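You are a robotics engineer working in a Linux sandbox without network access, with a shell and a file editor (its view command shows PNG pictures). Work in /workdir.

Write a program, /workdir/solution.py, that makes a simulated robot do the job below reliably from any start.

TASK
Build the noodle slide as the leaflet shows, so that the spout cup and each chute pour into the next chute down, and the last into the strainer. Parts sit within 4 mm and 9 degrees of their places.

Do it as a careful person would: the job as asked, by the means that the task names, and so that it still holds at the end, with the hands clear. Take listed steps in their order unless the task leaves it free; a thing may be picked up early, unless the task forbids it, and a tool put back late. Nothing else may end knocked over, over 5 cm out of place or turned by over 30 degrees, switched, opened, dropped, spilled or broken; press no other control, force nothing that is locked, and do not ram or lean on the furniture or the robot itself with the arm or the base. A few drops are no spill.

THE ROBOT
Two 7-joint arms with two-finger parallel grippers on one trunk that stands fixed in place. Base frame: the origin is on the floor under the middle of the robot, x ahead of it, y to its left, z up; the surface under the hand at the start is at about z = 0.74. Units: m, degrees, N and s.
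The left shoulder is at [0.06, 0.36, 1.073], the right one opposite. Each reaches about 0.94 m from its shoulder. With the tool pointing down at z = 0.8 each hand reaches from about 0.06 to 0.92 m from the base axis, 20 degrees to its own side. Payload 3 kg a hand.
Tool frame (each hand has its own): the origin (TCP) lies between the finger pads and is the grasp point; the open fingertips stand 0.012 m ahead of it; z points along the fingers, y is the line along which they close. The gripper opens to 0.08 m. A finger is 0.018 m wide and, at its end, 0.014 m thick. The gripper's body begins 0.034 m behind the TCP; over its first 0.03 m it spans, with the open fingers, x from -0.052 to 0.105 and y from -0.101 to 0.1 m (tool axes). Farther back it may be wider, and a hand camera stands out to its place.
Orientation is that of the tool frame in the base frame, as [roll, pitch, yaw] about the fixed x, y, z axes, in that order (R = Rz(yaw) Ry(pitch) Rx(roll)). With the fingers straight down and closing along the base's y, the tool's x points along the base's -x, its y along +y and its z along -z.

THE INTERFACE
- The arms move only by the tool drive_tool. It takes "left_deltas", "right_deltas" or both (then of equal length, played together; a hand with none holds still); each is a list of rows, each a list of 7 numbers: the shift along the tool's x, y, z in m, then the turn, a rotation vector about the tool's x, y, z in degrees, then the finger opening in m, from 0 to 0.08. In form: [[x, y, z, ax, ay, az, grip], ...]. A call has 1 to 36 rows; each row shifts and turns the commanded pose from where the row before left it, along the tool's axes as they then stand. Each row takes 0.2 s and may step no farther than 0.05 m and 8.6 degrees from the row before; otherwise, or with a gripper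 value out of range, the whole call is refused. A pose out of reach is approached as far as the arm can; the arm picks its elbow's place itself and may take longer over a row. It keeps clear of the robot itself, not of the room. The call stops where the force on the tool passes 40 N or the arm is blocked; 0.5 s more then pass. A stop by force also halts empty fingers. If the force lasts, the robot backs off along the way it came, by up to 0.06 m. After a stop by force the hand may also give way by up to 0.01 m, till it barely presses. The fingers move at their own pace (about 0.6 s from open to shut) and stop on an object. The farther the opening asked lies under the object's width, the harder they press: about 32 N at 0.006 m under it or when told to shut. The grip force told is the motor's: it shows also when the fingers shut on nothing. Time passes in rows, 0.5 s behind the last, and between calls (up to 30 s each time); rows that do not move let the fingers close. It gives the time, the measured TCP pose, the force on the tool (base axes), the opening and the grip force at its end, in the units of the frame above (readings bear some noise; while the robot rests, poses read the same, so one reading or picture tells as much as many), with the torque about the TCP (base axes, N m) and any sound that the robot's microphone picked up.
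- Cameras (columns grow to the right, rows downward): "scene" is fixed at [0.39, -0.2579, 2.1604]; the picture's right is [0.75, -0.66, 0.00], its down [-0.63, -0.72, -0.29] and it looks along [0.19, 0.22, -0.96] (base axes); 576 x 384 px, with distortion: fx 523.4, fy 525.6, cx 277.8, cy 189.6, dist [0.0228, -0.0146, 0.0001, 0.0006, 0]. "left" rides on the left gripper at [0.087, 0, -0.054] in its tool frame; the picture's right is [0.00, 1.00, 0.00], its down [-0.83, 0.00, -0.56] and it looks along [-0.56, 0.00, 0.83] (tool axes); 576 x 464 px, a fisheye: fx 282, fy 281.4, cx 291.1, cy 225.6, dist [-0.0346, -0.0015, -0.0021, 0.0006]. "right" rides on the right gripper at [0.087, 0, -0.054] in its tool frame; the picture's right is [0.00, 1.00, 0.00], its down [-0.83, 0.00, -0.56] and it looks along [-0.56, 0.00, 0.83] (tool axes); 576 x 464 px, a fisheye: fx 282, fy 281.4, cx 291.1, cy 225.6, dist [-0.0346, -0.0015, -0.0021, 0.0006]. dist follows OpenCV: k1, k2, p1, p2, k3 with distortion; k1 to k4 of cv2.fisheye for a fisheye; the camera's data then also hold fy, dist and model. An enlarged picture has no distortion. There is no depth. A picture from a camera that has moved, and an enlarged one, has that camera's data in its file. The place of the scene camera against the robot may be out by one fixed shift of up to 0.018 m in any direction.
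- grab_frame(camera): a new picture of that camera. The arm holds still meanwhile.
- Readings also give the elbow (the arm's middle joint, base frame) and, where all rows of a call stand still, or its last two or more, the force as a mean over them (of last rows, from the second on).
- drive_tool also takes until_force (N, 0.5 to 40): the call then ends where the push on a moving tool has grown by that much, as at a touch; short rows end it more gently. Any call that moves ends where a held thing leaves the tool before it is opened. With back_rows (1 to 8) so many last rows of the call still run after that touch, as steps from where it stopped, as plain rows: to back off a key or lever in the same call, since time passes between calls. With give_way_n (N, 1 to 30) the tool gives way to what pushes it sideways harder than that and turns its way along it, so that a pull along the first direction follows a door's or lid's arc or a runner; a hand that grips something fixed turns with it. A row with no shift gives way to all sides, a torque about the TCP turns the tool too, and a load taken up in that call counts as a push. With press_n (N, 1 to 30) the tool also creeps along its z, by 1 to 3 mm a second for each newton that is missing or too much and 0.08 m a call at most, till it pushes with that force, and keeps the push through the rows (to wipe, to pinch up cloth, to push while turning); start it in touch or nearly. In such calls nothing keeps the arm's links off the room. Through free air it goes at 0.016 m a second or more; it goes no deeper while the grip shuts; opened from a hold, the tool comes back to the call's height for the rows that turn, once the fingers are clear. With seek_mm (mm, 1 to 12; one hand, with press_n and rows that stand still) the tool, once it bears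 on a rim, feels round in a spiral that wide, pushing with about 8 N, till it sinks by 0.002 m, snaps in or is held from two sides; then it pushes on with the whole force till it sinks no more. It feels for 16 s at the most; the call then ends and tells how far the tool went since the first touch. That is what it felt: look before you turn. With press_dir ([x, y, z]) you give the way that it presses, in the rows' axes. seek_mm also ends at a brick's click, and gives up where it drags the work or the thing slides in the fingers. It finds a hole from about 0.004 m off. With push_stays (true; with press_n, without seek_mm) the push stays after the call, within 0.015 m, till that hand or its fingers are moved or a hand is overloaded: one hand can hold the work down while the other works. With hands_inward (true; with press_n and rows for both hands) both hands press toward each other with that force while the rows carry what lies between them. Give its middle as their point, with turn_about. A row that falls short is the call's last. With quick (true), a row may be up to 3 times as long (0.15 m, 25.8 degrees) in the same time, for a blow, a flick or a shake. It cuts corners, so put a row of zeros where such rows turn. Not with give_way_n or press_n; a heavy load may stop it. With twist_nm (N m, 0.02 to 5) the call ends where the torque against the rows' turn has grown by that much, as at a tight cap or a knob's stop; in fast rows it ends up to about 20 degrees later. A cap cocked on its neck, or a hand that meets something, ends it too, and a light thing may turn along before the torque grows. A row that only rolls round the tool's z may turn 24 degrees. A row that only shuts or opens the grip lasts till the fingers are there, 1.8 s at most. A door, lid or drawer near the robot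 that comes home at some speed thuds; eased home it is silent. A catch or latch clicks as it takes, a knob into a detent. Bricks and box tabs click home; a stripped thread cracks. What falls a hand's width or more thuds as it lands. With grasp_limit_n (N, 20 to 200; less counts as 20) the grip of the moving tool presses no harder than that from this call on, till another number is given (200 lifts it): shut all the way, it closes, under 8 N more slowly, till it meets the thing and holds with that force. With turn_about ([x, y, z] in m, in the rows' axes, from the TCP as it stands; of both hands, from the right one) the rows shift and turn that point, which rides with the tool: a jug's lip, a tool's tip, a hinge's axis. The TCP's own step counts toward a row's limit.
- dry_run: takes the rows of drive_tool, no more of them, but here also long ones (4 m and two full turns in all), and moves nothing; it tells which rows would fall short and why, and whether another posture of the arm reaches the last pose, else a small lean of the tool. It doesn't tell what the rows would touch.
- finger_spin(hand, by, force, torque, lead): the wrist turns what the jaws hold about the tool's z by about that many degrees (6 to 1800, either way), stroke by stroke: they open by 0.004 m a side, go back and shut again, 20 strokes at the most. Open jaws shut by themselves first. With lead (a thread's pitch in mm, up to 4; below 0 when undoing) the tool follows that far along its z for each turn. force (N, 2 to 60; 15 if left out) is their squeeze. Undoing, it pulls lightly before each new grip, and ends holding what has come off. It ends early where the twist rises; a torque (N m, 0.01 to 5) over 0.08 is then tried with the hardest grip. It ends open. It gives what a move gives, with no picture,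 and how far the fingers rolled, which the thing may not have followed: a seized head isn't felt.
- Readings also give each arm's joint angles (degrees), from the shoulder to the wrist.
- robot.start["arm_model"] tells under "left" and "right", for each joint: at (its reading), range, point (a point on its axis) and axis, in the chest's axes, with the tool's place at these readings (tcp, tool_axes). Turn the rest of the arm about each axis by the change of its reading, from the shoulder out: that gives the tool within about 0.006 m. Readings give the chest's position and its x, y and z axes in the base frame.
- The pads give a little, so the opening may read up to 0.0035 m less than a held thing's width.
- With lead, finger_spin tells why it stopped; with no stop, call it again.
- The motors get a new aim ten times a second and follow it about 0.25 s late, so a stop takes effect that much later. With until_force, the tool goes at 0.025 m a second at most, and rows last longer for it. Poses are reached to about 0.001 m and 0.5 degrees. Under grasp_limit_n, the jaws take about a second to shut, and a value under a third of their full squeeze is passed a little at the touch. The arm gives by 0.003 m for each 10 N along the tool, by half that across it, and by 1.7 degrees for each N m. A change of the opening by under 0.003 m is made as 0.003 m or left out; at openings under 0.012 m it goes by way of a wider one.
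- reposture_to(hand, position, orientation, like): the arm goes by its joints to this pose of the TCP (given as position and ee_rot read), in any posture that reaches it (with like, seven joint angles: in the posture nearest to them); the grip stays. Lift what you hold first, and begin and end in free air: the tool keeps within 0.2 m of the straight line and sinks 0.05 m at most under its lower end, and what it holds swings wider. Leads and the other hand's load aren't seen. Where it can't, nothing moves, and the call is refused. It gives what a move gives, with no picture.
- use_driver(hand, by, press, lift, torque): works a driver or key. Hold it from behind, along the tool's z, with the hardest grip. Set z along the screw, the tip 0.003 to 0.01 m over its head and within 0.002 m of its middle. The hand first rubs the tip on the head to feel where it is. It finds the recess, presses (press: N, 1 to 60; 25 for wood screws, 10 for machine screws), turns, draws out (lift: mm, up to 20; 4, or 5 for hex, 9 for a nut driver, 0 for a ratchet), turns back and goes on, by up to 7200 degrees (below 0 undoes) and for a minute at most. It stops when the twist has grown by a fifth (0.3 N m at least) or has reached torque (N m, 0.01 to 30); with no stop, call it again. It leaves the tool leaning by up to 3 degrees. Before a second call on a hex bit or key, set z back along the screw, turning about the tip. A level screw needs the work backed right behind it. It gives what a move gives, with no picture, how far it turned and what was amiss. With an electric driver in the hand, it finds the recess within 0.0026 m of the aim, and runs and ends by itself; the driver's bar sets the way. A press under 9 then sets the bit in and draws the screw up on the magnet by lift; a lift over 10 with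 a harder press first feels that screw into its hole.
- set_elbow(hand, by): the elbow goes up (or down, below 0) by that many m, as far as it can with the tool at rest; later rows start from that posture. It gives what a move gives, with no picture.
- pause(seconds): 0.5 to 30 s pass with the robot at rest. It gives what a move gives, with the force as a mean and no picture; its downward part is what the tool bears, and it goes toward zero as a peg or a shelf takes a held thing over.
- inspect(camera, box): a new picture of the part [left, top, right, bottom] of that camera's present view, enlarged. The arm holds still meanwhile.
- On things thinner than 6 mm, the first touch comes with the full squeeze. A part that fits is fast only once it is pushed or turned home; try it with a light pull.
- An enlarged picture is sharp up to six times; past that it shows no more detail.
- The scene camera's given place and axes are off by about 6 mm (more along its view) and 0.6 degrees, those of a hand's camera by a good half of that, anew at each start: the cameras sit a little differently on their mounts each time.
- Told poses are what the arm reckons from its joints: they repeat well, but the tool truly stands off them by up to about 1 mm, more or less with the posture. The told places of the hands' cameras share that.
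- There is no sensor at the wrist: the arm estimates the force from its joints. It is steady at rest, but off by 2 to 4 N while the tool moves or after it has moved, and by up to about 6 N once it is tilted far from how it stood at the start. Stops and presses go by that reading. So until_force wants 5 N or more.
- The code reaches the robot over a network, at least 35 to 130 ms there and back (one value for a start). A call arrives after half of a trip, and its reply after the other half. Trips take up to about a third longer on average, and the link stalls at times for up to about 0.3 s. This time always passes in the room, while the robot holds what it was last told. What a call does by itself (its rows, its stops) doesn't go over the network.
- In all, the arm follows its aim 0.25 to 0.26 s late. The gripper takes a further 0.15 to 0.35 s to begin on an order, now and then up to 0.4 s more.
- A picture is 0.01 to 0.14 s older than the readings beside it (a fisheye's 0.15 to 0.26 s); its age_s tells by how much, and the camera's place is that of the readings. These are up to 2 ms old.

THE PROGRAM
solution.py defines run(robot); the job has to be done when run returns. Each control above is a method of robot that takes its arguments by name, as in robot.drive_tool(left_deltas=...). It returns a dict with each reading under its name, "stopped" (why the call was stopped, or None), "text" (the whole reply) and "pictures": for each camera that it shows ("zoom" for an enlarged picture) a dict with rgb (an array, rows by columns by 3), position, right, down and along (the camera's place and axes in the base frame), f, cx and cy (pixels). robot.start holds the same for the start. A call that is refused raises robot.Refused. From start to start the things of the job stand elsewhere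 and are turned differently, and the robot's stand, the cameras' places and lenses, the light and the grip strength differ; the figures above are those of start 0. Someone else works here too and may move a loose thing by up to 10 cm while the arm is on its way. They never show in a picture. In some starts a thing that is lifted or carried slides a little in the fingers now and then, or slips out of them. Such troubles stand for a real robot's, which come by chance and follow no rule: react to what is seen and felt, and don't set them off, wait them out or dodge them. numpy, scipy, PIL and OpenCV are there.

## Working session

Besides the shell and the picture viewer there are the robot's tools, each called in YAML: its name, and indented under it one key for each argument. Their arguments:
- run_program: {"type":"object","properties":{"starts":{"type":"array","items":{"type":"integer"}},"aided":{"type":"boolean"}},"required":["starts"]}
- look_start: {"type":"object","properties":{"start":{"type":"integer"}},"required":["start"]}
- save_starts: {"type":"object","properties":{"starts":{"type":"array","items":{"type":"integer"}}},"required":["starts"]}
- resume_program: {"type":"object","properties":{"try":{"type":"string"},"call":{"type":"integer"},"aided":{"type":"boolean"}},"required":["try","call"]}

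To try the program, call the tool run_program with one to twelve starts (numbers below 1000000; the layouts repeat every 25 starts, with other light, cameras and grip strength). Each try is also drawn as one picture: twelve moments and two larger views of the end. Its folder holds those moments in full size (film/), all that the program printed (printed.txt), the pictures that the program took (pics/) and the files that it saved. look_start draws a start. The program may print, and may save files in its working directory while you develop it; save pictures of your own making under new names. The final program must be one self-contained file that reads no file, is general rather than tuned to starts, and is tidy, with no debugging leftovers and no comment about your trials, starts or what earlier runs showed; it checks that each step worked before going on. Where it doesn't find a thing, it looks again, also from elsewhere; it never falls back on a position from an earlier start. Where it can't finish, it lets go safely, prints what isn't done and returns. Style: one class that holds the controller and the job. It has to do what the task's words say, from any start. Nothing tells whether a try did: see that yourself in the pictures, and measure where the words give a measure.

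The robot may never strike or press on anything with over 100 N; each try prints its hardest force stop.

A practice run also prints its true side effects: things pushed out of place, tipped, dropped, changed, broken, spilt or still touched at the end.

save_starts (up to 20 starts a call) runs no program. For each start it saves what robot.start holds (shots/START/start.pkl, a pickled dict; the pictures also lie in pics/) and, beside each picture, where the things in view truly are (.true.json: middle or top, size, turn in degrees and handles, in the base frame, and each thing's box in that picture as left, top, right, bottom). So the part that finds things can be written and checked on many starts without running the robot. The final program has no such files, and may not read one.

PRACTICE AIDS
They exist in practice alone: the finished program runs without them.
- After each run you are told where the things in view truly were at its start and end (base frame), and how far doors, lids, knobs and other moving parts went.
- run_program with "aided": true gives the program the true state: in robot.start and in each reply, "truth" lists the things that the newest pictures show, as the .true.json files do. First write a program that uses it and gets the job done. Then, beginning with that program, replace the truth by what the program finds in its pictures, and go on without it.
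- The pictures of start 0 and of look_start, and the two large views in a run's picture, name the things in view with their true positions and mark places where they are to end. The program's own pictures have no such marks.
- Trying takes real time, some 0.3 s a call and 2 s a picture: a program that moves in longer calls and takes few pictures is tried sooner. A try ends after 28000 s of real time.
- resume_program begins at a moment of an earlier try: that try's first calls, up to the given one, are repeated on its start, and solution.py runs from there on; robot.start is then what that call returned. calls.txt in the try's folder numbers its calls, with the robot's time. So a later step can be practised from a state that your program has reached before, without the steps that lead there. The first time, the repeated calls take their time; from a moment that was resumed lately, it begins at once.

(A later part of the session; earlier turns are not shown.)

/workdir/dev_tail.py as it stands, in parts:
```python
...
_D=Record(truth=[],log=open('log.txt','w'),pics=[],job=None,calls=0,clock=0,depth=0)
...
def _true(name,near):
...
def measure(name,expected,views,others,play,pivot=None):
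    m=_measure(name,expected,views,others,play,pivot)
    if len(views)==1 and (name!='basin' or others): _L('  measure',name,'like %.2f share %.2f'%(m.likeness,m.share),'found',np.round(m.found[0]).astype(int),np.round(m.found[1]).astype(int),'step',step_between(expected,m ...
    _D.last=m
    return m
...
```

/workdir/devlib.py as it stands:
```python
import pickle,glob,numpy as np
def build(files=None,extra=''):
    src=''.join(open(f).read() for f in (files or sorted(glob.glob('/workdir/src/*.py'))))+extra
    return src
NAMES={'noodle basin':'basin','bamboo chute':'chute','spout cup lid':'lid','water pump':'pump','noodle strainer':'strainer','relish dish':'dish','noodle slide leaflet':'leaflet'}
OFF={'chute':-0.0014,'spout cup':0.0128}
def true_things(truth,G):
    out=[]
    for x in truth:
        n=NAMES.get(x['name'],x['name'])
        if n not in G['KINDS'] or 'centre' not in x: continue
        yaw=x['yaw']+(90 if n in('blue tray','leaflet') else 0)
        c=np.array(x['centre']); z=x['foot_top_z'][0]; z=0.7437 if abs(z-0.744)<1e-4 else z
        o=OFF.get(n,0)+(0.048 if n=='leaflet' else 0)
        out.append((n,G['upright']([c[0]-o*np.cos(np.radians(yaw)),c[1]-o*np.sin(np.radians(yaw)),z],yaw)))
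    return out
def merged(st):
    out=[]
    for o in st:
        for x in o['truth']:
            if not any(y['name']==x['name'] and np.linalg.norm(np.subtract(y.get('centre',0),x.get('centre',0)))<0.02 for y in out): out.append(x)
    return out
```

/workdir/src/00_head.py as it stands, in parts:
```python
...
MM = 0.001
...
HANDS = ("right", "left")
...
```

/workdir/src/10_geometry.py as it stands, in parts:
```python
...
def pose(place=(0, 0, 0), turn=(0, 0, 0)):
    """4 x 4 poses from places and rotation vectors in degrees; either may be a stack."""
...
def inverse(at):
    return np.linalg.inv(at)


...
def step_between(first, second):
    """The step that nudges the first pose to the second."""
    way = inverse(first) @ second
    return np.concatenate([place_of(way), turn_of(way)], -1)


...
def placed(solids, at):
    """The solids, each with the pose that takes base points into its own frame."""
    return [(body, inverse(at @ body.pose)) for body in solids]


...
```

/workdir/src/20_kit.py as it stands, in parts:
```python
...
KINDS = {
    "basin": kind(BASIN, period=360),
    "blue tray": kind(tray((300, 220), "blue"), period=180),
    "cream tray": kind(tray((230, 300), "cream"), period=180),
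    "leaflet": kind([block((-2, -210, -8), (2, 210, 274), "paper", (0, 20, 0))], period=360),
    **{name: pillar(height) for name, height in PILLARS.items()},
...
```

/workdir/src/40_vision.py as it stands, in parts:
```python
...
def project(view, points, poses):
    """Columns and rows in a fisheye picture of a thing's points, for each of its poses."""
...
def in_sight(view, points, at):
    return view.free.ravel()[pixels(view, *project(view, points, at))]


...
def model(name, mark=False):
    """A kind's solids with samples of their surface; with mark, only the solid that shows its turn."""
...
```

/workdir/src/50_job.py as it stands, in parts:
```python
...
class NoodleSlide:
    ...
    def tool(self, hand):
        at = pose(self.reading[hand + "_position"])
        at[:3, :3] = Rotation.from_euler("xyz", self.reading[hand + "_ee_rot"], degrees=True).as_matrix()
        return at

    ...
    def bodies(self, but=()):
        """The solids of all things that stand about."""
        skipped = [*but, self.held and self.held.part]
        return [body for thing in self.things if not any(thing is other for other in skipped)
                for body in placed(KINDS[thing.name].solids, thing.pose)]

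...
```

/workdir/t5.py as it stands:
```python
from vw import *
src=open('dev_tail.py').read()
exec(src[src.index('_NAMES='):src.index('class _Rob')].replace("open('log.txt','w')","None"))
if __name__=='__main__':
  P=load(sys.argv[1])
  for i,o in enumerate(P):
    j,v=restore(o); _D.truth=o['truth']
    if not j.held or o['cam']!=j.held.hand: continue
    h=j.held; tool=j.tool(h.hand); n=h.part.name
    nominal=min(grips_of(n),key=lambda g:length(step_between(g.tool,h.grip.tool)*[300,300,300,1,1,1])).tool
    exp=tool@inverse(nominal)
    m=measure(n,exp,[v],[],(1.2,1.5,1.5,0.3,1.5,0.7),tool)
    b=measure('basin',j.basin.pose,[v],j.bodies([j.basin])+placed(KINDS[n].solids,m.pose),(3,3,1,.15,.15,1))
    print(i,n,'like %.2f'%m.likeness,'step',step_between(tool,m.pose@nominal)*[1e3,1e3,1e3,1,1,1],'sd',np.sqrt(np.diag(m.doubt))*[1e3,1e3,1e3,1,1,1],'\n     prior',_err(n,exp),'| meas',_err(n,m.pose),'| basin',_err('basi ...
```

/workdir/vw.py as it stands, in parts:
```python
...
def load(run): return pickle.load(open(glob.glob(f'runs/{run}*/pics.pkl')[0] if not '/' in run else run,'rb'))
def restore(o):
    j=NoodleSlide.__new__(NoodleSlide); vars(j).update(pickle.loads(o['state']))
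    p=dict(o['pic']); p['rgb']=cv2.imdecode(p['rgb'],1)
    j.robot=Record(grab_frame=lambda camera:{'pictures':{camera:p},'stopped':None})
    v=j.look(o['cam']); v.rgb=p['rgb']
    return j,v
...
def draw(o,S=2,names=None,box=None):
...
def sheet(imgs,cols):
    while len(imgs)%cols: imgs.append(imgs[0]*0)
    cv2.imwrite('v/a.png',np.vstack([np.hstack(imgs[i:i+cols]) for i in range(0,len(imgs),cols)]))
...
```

View /workdir/runs/017_start0/film.png

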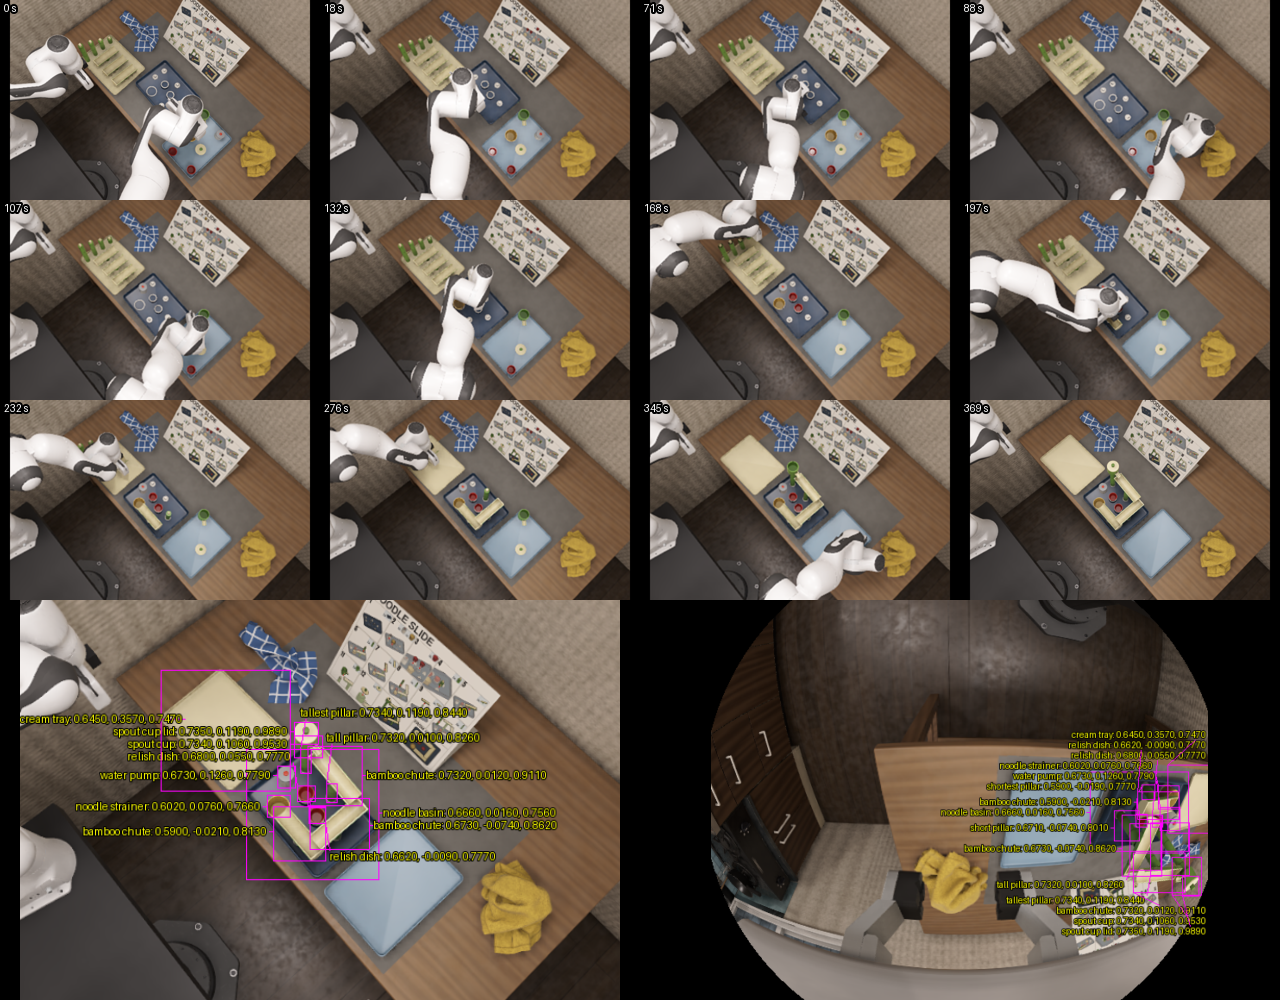

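```bash
cd /workdir; grep -v "PIC\|find (" runs/017_start9/log.txt | sed 's/ sd \[[^]]*\]//; s/found \[[^]]*\] \[[^]]*\]//; s/stop: None \[\]//; s/cpu.*//; s/  */ /g' | cut -c1-200 | awk '$1>=0' | head -120
```

```text
 18 34.3 74 calibrate (8, [array([-1.2, -1.2, 7.8, -2.7, -0.8, 0.8]), array([ 2.7, 0.3, 0.6, -0.4, 0.8, 0.6])], 'err [-0.8 0.8 0. ] yaw -0.1 lean 0.0/0') 
 18 34.3 108 best_basin_shift [-77.8 0. 0. ] 
 21 67.9 147 measure basin like 0.56 share 0.91 step [ 1.4 3.6 0.8 0.1 0. -0. ] err [ 2.7 -0.7 0.8] yaw -0.2 lean 0.1/0
 22 71.0 152 drive right 4 {'until_force': 7} [643.9 16.1 767.8] F [-1. -1.5 -0.5] w 0.0219 
 24 76.0 166 drive right 2 {'until_force': 25} [566.9 16.5 767.8] F [ 3.2 -1.5 -2.3] w 0.0029 
 26 77.8 172 measure basin like 0.55 share 0.91 step [ 0.1 1.6 0.7 0.1 -0. -0.2] err [ 2. -0.2 0.7] yaw -0.5 lean 0.1/0
 26 77.8 172 plan pump right final=True effort 0.8 tilt 20 open 62/44 along 0 
 28 82.2 183 measure pump like 0.47 share 1.00 step [-1.3 0.7 0.1 0. -0.1 -0. ] err [ 0.1 -0.5 -0.5] yaw 7.9 lean 0.1/0
 29 85.2 197 drive right 4 {'until_force': 7} [ 884.7 -358.3 780.9] F [ 0.7 0.2 -0.1] w 0.0621 
 31 88.3 245 fetch w 44.0 err [ 0.2 0.6 -0.3] yaw 8.1 lean 0.1/0 
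 31 88.3 245 plan pump right final=True effort 0.4 tilt 20 open 62/44 along -0 
 33 92.6 263 measure pump like 0.32 share 0.77 step [-0.6 -0.4 1.3 0.1 0.3 -0.1] err [-1. 0.3 0.8] yaw 8.6 lean 0.3/0
 33 92.6 263 measure basin like 0.46 share 0.58 step [ 0.7 -2.1 0.1 0.1 -0.1 0.1] err [-0.1 -0.8 0.1] yaw -0.4 lean 0.1/0
 35 95.1 268 drive right 1 {'until_force': 6} [681.4 124.8 804.3] F [ 1.5 -2.7 0.8] w 0.044 stop: stopped in row 1 (right hand): the force on the tool changed by as much as was asked; the commanded po
 36 96.1 270 drive right 2 {'press_n': 7} [681.3 124.6 804.2] F [-0.9 -0.4 4.9] w 0.044 
 37 97.0 272 drive right 2 {'press_n': 7} [681.4 124.6 804.8] F [-1.3 -1.7 5. ] w 0.044 
 38 98.0 274 drive right 2 {'press_n': 7} [681.3 124.6 805.2] F [-0.1 -2.7 8.9] w 0.044 
 39 99.0 277 drive right 2 {'press_n': 7} [681.3 124.7 805.6] F [-0.4 -1.4 6.2] w 0.044 
 40 99.9 279 drive right 2 {'press_n': 7} [681.1 124.6 806.3] F [-0.4 1.3 2.2] w 0.044 
 41 100.9 282 drive right 2 {'press_n': 7} [681.1 124.5 806.5] F [-0.6 -0.9 6.7] w 0.044 
 42 101.8 284 drive right 2 {'press_n': 7} [681.2 124.6 806.6] F [-1. -2.3 6.4] w 0.044 
 43 102.8 286 drive right 2 {'press_n': 7} [681.5 124.7 806.7] F [-1.5 -1.8 8. ] w 0.044 
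 44 103.8 289 drive right 2 {'press_n': 7} [681.5 124.7 806.8] F [-1.4 0.9 7. ] w 0.044 
 45 104.7 292 drive right 2 {'press_n': 7} [681.5 124.7 806.7] F [-1.8 0.1 6. ] w 0.044 
 46 105.7 294 drive right 2 {'press_n': 7} [681.5 124.7 806.6] F [-0.7 -1.3 6.6] w 0.044 
 47 106.6 297 drive right 2 {'press_n': 7} [681.4 124.6 806.4] F [-1. 0.2 4. ] w 0.044 
 48 107.6 299 drive right 2 {'press_n': 7} [681.6 124.6 806.2] F [-1.9 -1.6 7.7] w 0.044 
 49 108.6 302 drive right 2 {'press_n': 7} [681.7 124.5 805.5] F [-1.5 -1. 4.7] w 0.044 
 50 109.5 304 drive right 2 {'press_n': 7} [681.7 124.4 805.1] F [-1.3 1.2 7.1] w 0.044 
 51 110.5 307 drive right 2 {'press_n': 7} [681.9 124.4 804.6] F [-1.4 0.5 6.6] w 0.044 
 52 111.4 310 drive right 2 {'press_n': 7} [681.7 124.1 801.1] F [ 1.9 -0.4 1.1] w 0.044 
 53 112.8 313 drive right 4 {'press_n': 7} [681.7 124.1 795.6] F [3.2 1.8 2.7] w 0.044 
 54 113.8 315 drive right 2 {'press_n': 7} [681.7 123.9 793.5] F [-2.7 -0.6 3.7] w 0.044 
 54 113.8 315 lower twist 85 gap 0.9 err [ 0. -0.8 -0.1] yaw 13.6 lean 0.1/0 
 56 115.9 323 measure basin like 0.24 share 0.38 step [ 1.9 0.1 -0.1 -0.2 -0. -1.1] err [-0.1 -2.7 -0.1] yaw -1.5 lean 0.2/0
 56 115.9 323 measure pump like 0.51 share 1.00 step [ 1.2 -0. 1.2 -0.2 -0.7 0.9] err [ 2.1 -2. 1.2] yaw 8.4 lean 0.7/0
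 56 115.9 323 deliver 
 56 115.9 323 take_step ==== pump err [ 2.3 -2.9 0. ] yaw -2.5 lean 0.0/0 
 56 115.9 323 plan strainer right final=True effort 0.0 tilt 0 open 80/62 along 0 
 58 119.9 329 measure strainer like 0.45 share 1.00 step [ 1.1 0.3 0.1 -0. 0. -0. ] err [ 1.4 0.2 -3.2] yaw 0.0 lean 0.1/0
 59 122.9 334 drive right 4 {'until_force': 7} [ 758.7 -221.8 780.8] F [ 1.4 -1.5 0.3] w 0.0801 
 61 125.4 340 fetch w 59.8 err [ 1.3 1.1 -2.9] yaw 0.0 lean 0.1/0 
 61 125.4 340 plan strainer right final=True effort 0.0 tilt -0 open 80/62 along 0 
 63 128.2 347 measure strainer like 0.27 share 0.74 step [0. 0.3 2.1 0. 0.5 0. ] err [ 0.8 0.3 -0.7] yaw 0.0 lean 0.5/0
 63 128.2 347 measure basin like 0.42 share 0.33 step [-2.6 -0.3 0.3 0.1 -0. 1.2] err [-0.4 -0.1 0.3] yaw -0.3 lean 0.1/0
 65 131.0 353 drive right 1 {'until_force': 6} [612.5 73.1 784.6] F [ 0.2 -1.1 -1.9] w 0.0598 stop: stopped in row 1 (right hand): the force on the tool changed by as much as was asked; the commanded 
 65 131.0 353 lower twist 0 gap 0.3 err [ 0.8 0.2 -0.8] yaw 0.0 lean 0.1/1 
 67 132.9 359 measure basin like 0.46 share 0.55 step [-0.1 -0.1 0.6 0.1 -0.1 -0.2] err [-0.5 0. 0.6] yaw -0.5 lean 0.1/0
 67 132.9 359 measure strainer like 0.44 share 1.00 step [-0.3 -1.2 0.9 -2.2 0.1 0.5] err [-0.7 0.3 1.9] yaw 0.0 lean 2.2/3
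 67 132.9 359 deliver 
 67 132.9 359 take_step ==== strainer err [-0.2 0.4 1. ] yaw 0.0 lean 0.0/3 
 67 132.9 359 plan dish left final=True effort 0.0 tilt 0 open 61/43 along 0 
 70 142.4 375 measure dish like 0.53 share 0.90 step [-0.2 0.1 0.1 -0. -0. -0. ] err [-0.6 -1. -1.4] yaw 0.0 lean 0.0/0
 71 145.5 379 drive left 4 {'until_force': 7} [ 576.1 -200.6 767.9] F [-0.8 -0.1 -1.1] w 0.061 
 73 148.6 385 fetch w 42.3 err [-0.8 -1.3 -1.1] yaw 0.0 lean 0.1/0 
 73 148.6 385 plan dish left final=True effort 0.0 tilt -0 open 61/43 along -0 
 75 151.4 394 measure dish like 0.56 share 0.74 step [ 0.4 -0.7 1.1 -0.9 -0. 0. ] err [-0.9 -1.2 -0.2] yaw 0.0 lean 0.7/0
 75 151.4 394 measure basin like 0.47 share 0.67 step [ 1. -0.5 0. 0. -0.1 -0. ] err [-1. -1. 0.] yaw -0.5 lean 0.1/0
 77 154.1 398 drive left 1 {'until_force': 6} [686.7 50.4 787.9] F [-0.4 0.5 -1.8] w 0.0423 stop: stopped in row 1 (left hand): the force on the tool changed by as much as was asked; the commanded pos
 77 154.1 398 lower twist 0 gap -0.5 err [-1.1 -0.1 -0. ] yaw 0.0 lean 0.1/0 
 79 155.9 403 measure basin like 0.44 share 0.72 step [ 0. -0.1 -0. 0. -0. 0. ] err [-1.1 -1. -0. ] yaw -0.5 lean 0.0/0
 79 155.9 403 measure dish like 0.62 share 1.00 step [ 0.5 0.2 0.1 -0.4 0.1 -0.8] err [-0.8 -0.5 0.1] yaw 0.0 lean 0.4/0
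 79 155.9 403 deliver 
 79 155.9 403 take_step ==== dish err [-1.2 -0.2 0. ] yaw 0.0 lean 0.0/0 
 79 155.9 403 plan dish right final=True effort 0.0 tilt -10 open 61/43 along 0 
 82 164.4 415 measure dish like 0.43 share 1.00 step [-0.3 2.3 0.2 0. -0. 0. ] err [ 0.3 -0.3 -0.6] yaw 0.0 lean 0.0/0
 83 167.4 419 drive right 4 {'until_force': 7} [ 586.8 -347.3 770.7] F [-0.1 0. -0.5] w 0.0609 
 85 170.2 424 fetch w 41.5 err [-0.2 0.6 -1. ] yaw 0.0 lean 0.2/0 
 85 170.2 424 plan dish right final=True effort 0.0 tilt -10 open 61/43 along -0 
 87 173.2 433 measure dish like 0.33 share 0.75 step [ 0.5 -0.3 0.4 0.7 -1.1 0. ] err [-0.6 -0.3 -0.3] yaw 0.0 lean 1.3/0
 87 173.2 433 measure basin like 0.38 share 0.57 step [-2.2 0.4 0.4 0.1 0.1 0. ] err [-0.7 1.1 0.4] yaw -0.4 lean 0.2/0
 89 175.8 439 drive right 1 {'until_force': 6} [671.4 -10.8 794.2] F [ 0.9 -3.2 -0.6] w 0.0411 stop: stopped in row 1 (right hand): the force on the tool changed by as much as was asked; the commanded
 90 176.7 441 drive right 2 {'press_n': 7} [672.5 -11.5 793. ] F [ 2. -4.4 6.4] w 0.041 
 91 178.1 444 drive right 4 {'press_n': 7} [672.9 -11.4 792.3] F [ 1.6 -3.9 7.1] w 0.041 
 91 178.1 444 lower twist 0 gap 1.1 err [-1.2 0.4 3.4] yaw 0.0 lean 0.2/12 
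 94 181.2 451 measure basin like 0.40 share 0.56 step [-0. 0. 0.5 0. 0.1 -0.1] err [-0.6 1.2 0.5] yaw -0.5 lean 0.1/0
 94 181.2 451 measure dish like 0.41 share 1.00 step [ 0.4 0.9 0.6 -2.1 2.9 -0. ] err [ 0.5 -0.2 3.6] yaw 0.0 lean 3.6/12
 94 181.2 451 deliver 
 94 181.2 451 take_step ==== dish err [-1.1 0.5 3. ] yaw 0.0 lean 0.0/12 
 94 181.2 451 plan shortest pillar left final=True effort 0.2 tilt -20 open 30/12 along 0 
 97 188.8 464 measure shortest pillar like 0.53 share 1.00 step [ 1.4 -0. 0. 0. -0. 2.5] err [-0.9 0.5 0.5] yaw -1.7 lean 0.0/0
 98 191.9 468 drive left 4 {'until_force': 7} [738.1 465. 796. ] F [-1.9 -0.3 -1.9] w 0.0303 
 100 194.2 472 fetch w 11.2 err [-0.6 -0.3 -0.3] yaw 0.4 lean 0.1/0 
 100 194.2 473 plan shortest pillar left final=True effort 0.1 tilt -20 open 30/12 along 0 
 102 198.5 483 measure shortest pillar like 0.37 share 0.38 step [ 1. -0.5 0.5 -0. -1. -0. ] err [-0.2 -0.1 0.2] yaw 0.9 lean 1.2/0
 102 198.5 483 measure basin like 0.40 share 0.56 step [ 1.2 -0.1 -0. -0. 0. -0. ] err [-0.8 0. -0. ] yaw -0.5 lean 0.0/0
 104 201.4 490 drive left 1 {'until_force': 6} [599.3 -21.9 803.9] F [ 0.1 0.6 -0.7] w 0.0112 stop: stopped in row 1 (left hand): the force on the tool changed by as much as was asked; the commanded p
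 104 201.4 490 lower twist 0 gap 0.9 err [-0.3 -0.2 -0. ] yaw 0.5 lean 0.0/1 
 106 203.3 497 measure basin like 0.38 share 0.50 step [ 0.3 0.2 -0.1 0. 0.1 0. ] err [-0.6 -0.3 -0.1] yaw -0.5 lean 0.1/0
 106 203.3 497 measure shortest pillar like 0.52 share 1.00 step [ 0. 0.2 0.2 -0.1 -0.6 0.7] err [ 0.1 -0.3 0.2] yaw 1.3 lean 0.6/0
 106 203.3 497 deliver 
 106 203.3 497 take_step ==== shortest pillar err [-0.1 -0.6 0. ] yaw 0.5 lean 0.0/0 
 106 203.3 497 plan chute left final=True effort 2.3 tilt 0 open 54/46 along 0 
 107 208.4 505 drive left 18 {} [628.8 248.7 836.5] F [-1. 0.4 -0.5] w 0.0542 ('DJ', array([-48.3, 13.1, 48.9, -2.9, -44.3, 10.3, 28.8]), [-37.2, 39.1, 48.9, 118.2, -44.8, 42.8, -140.1])
 108 208.4 507 measure chute like 0.31 share 1.00 step [-0.1 -1.7 -0. -0. -0. -0.5] err [-1.1 -1.3 -0.5] yaw 0.4 lean 0.0/0
 109 211.5 512 drive left 4 {'until_force': 7} [628.5 246.5 785.7] F [-1.2 0.1 0.4] w 0.0542 ('DJ', array([-44.1, 12. , 43.4, -3.3, -49.2, 11.6, 31.7]), [-32.8, 44.8, 43.4, 116.0, -49.1, 39.8, -137.5]
 110 213.4 514 drive left 2 {} [628.6 246.8 785.3] F [-1.2 0. 0. ] w 0.0447 ('DJ', array([-44. , 12. , 43.3, -3.3, -49.3, 11.6, 31.7]), [-32.7, 44.8, 43.3, 116.0, -49.2, 39.7, -137.5])
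 111 214.3 516 drive left 2 {} [628.2 246.8 835.3] F [-1.4 -0.7 -2.5] w 0.0447 ('DJ', array([-48.8, 13.6, 49.6, -2.8, -44.8, 10.4, 29. ]), [-37.5, 39.9, 49.6, 117.8, -44.9, 43.8, -140.0])
 111 214.3 516 fetch w 44.7 err [-1.5 -0.1 -0.5] yaw 0.6 lean 0.1/0 
 111 214.3 516 plan chute left final=True effort 1.0 tilt 0 open 54/46 along 0 
 113 217.9 529 measure chute like 0.26 share 0.60 step [ 0.6 0.4 0.4 -0.1 -0.1 -0.3] err [-0.6 -0.4 -0.5] yaw 0.3 lean 0.1/0
 113 217.9 529 measure basin like 0.41 share 0.34 step [-0.1 0. 0. 0. 0. -0. ] err [-0.6 -0.2 0. ] yaw -0.5 lean 0.0/0
 115 220.9 535 drive left 1 {'until_force': 6} [599.8 -23.8 827.7] F [-1. -0.6 0.9] w 0.0447 stop: stopped in row 1 (left hand): the force on the tool changed by as much as was asked; the commanded po
 115 220.9 535 lower twist 0 gap -0.7 err [-1.2 0.1 -0. ] yaw 0.5 lean 0.0/0 
 117 222.9 541 measure basin like 0.45 share 0.38 step [-0.2 -0. -0. 0. 0.1 -0. ] err [-0.6 -0. -0. ] yaw -0.5 lean 0.1/0
 117 222.9 541 measure chute like 0.30 share 1.00 step [ 0.2 0.5 -0.5 0.1 -0. 0.1] err [-0.6 -0.4 -0.5] yaw 0.6 lean 0.1/0
 117 222.9 541 deliver 
 117 222.9 541 take_step ==== chute err [-0.2 -0.6 0. ] yaw 0.5 lean 0.0/0 
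 117 222.9 541 plan short pillar left final=True effort 0.0 tilt -10 open 30/12 along 0 
 119 227.6 550 measure short pillar like 0.52 share 0.82 step [ 0.5 0. 0. 0. -0. 1.7] err [-1.3 0.4 0.6] yaw -0.3 lean 0.1/0
 120 230.6 555 drive left 4 {'until_force': 7} [681.8 465.4 844.1] F [ 0.5 -0.4 -1.6] w 0.0298 
 122 232.9 559 fetch w 11.2 err [-1.9 0.3 1.2] yaw -0.3 lean 0.1/0 
 122 232.9 560 plan short pillar left final=True effort 0.0 tilt -10 open 30/12 along 0 
 124 239.9 576 measure short pillar like 0.29 share 0.50 step [1.5 0.7 3.3 0.1 0.3 0.1] err [-0.8 -1.2 4.1] yaw -0.3 lean 0.5/0
 124 239.9 576 measure basin like 0.33 share 0.62 step [ 1.6 -1.3 -0.1 -0. -0.1 0. ] err [-1.9 -1.5 -0.1] yaw -0.5 lean 0.1/0
 126 242.8 583 drive left 1 {'until_force': 6} [682.2 -76.9 852.3] F [ 0.9 0.6 -1. ] w 0.0112 stop: stopped in row 1 (left hand): the force on the tool changed by as much as was asked; the commanded p
 127 243.7 586 drive left 2 {'press_n': 7} [682.4 -77. 852.2] F [-1. 1.9 7.9] w 0.0112 
 128 245.1 590 drive left 4 {'press_n': 7} [682.1 -76.8 852.2] F [0.4 0.9 6.3] w 0.0112 
 129 246.0 593 drive left 2 {'press_n': 7} [682.1 -76.4 852.2] F [0.1 0.9 7.1] w 0.0112 
 130 247.4 596 drive left 4 {'press_n': 7} [682.1 -76.4 852.2] F [-0.1 0.9 7.1] w 0.0112 
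```

```bash
cd /workdir && grep PIC runs/017_start9/log.txt | awk '{printf "%s:%s ",$5,$1}'; python3 - <<'EOF'
from vw import *
P=load('017_start9')
ix={o['call']:o for o in P}
sheet([draw(ix[87],3,None,(180,130,400,360)),draw(ix[94],3,['basin'],(180,130,400,360)),draw(ix[124],3,None,(180,100,400,330))],3)
EOF
```

```text
0:3 1:5 2:7 3:9 4:12 5:14 6:16 7:18 8:21 9:26 10:28 11:33 12:56 13:58 14:63 15:67 16:70 17:75 18:79 19:82 20:87 21:94 22:97 23:102 24:106 25:108 26:113 27:117 28:119 29:124 30:139 31:150 32:161 
```

View /workdir/v/a.png

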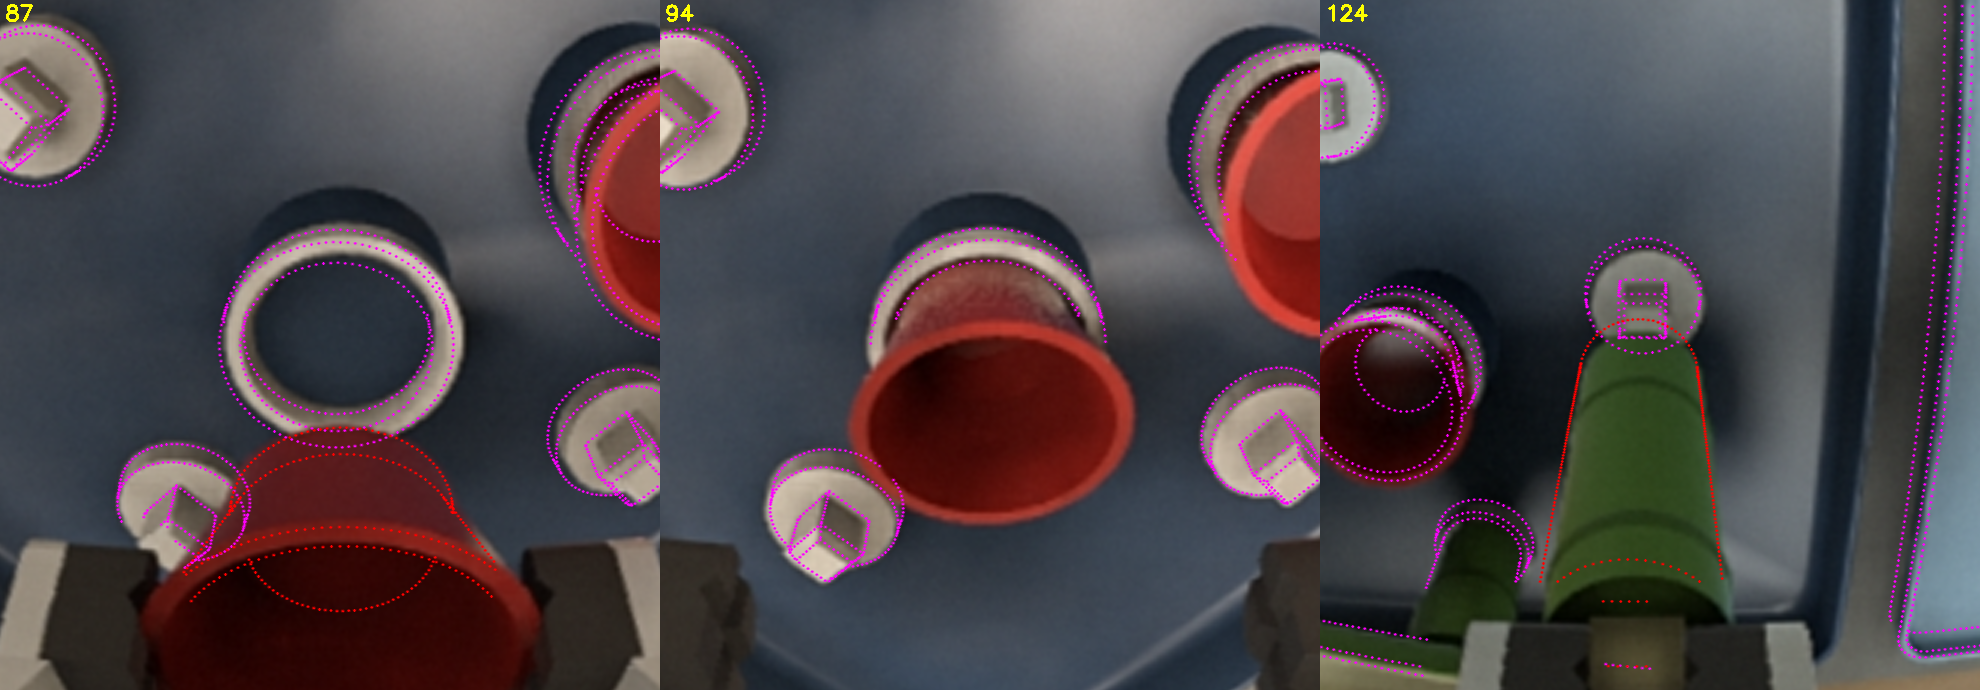

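```bash
cd /workdir && cat > t6.py <<'EOF'
# true mounts from all pictures of aided runs
from t5 import *
def true_mounts(run):
    P=load(run); data={h:[] for h in HANDS}
    for i,o in enumerate(P):
        j,v=restore(o); _D.truth=o['truth']; t=_true('basin',pose())
        if not t: continue
        B=t[1].copy(); B[2,3]=0.74
        if i<8: j2,_=restore(P[8]); v.camera=v.told@j2.mount[v.hand]; others=[]
        else: others=j.bodies([j.basin])+(placed(KINDS[j.held.part.name].solids,j.tool(j.held.hand)@inverse(j.held.grip.tool)) if j.held else [])
        if in_sight(v,model('basin').points,B).mean()<0.5: continue
        m=measure('basin',B,[v],others,(3,3,3,.7,.7,.7))
        if m.share>0.35: data[v.hand].append((v.told,inverse(v.camera)@m.pose,B,m.doubt))
    out={}
    for h in HANDS:
        def res(x):
            M=pose(x[:3]*MM,x[3:6])
            return np.concatenate([inverse(np.linalg.cholesky(d+np.diag([.5*MM,.5*MM,.3*MM,.05,.05,.3])**2))@step_between(B,told@M@rel) for told,rel,B,d in data[h]])
        r=least_squares(res,np.zeros(6),loss='soft_l1'); out[h]=pose(r.x[:3]*MM,r.x[3:])
        print(run,h,len(data[h]),r.x,'sd',np.sqrt(np.diag(inverse(r.jac.T@r.jac))),'rms %.2f'%np.sqrt(np.mean(r.fun**2)),'online',step_between(pose(),restore(P[8])[0].mount[h])*[1e3,1e3,1e3,1,1,1])
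    return out
if __name__=='__main__':
    imgs=[]
    for run in sys.argv[1:]:
        mo=true_mounts(run); pickle.dump(mo,open(f'runs/{run}/mounts.pkl','wb')); P=load(run)
        for i in (0,4):
            j,v=restore(P[i]); v.camera=v.told@mo[v.hand]; S=7
            img=cv2.resize(v.rgb[...,::-1].copy(),None,fx=S,fy=S,interpolation=cv2.INTER_CUBIC)
            img=np.clip(img*1.5,0,255).astype(np.uint8)
            pts=np.array([(x,s*y,z) for s in(-1,1) for x in (9,-9) for y in (40,47,54) for z in (12,0,-12)])*MM
            for c,r in zip(*project(v,pts,j.tool(v.hand))): cv2.circle(img,(int((c+.5)*S),int((r+.5)*S)),2,(0,0,255),-1)
            cx=int(v.lens.cx)
            imgs.append(np.hstack([img[270*S:370*S,(cx-150)*S:(cx-80)*S],img[270*S:370*S,(cx+80)*S:(cx+150)*S]]))
    sheet(imgs[:4],2)
EOF
python3 t6.py 017_start9 017_start0 017_start4
```

```text
Traceback (most recent call last):
  File "/workdir/t6.py", line 2, in <module>
    from t5 import *
  File "/workdir/t5.py", line 3, in <module>
    exec(src[src.index('_NAMES='):src.index('class _Rob')].replace("open('log.txt','w')","None"))
    ~~~~^^^^^^^^^^^^^^^^^^^^^^^^^^^^^^^^^^^^^^^^^^^^^^^^^^^^^^^^^^^^^^^^^^^^^^^^^^^^^^^^^^^^^^^^^
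  File "<string>", line 3, in <module>
NameError: name '_t' is not defined. Did you mean: '_D'?
```

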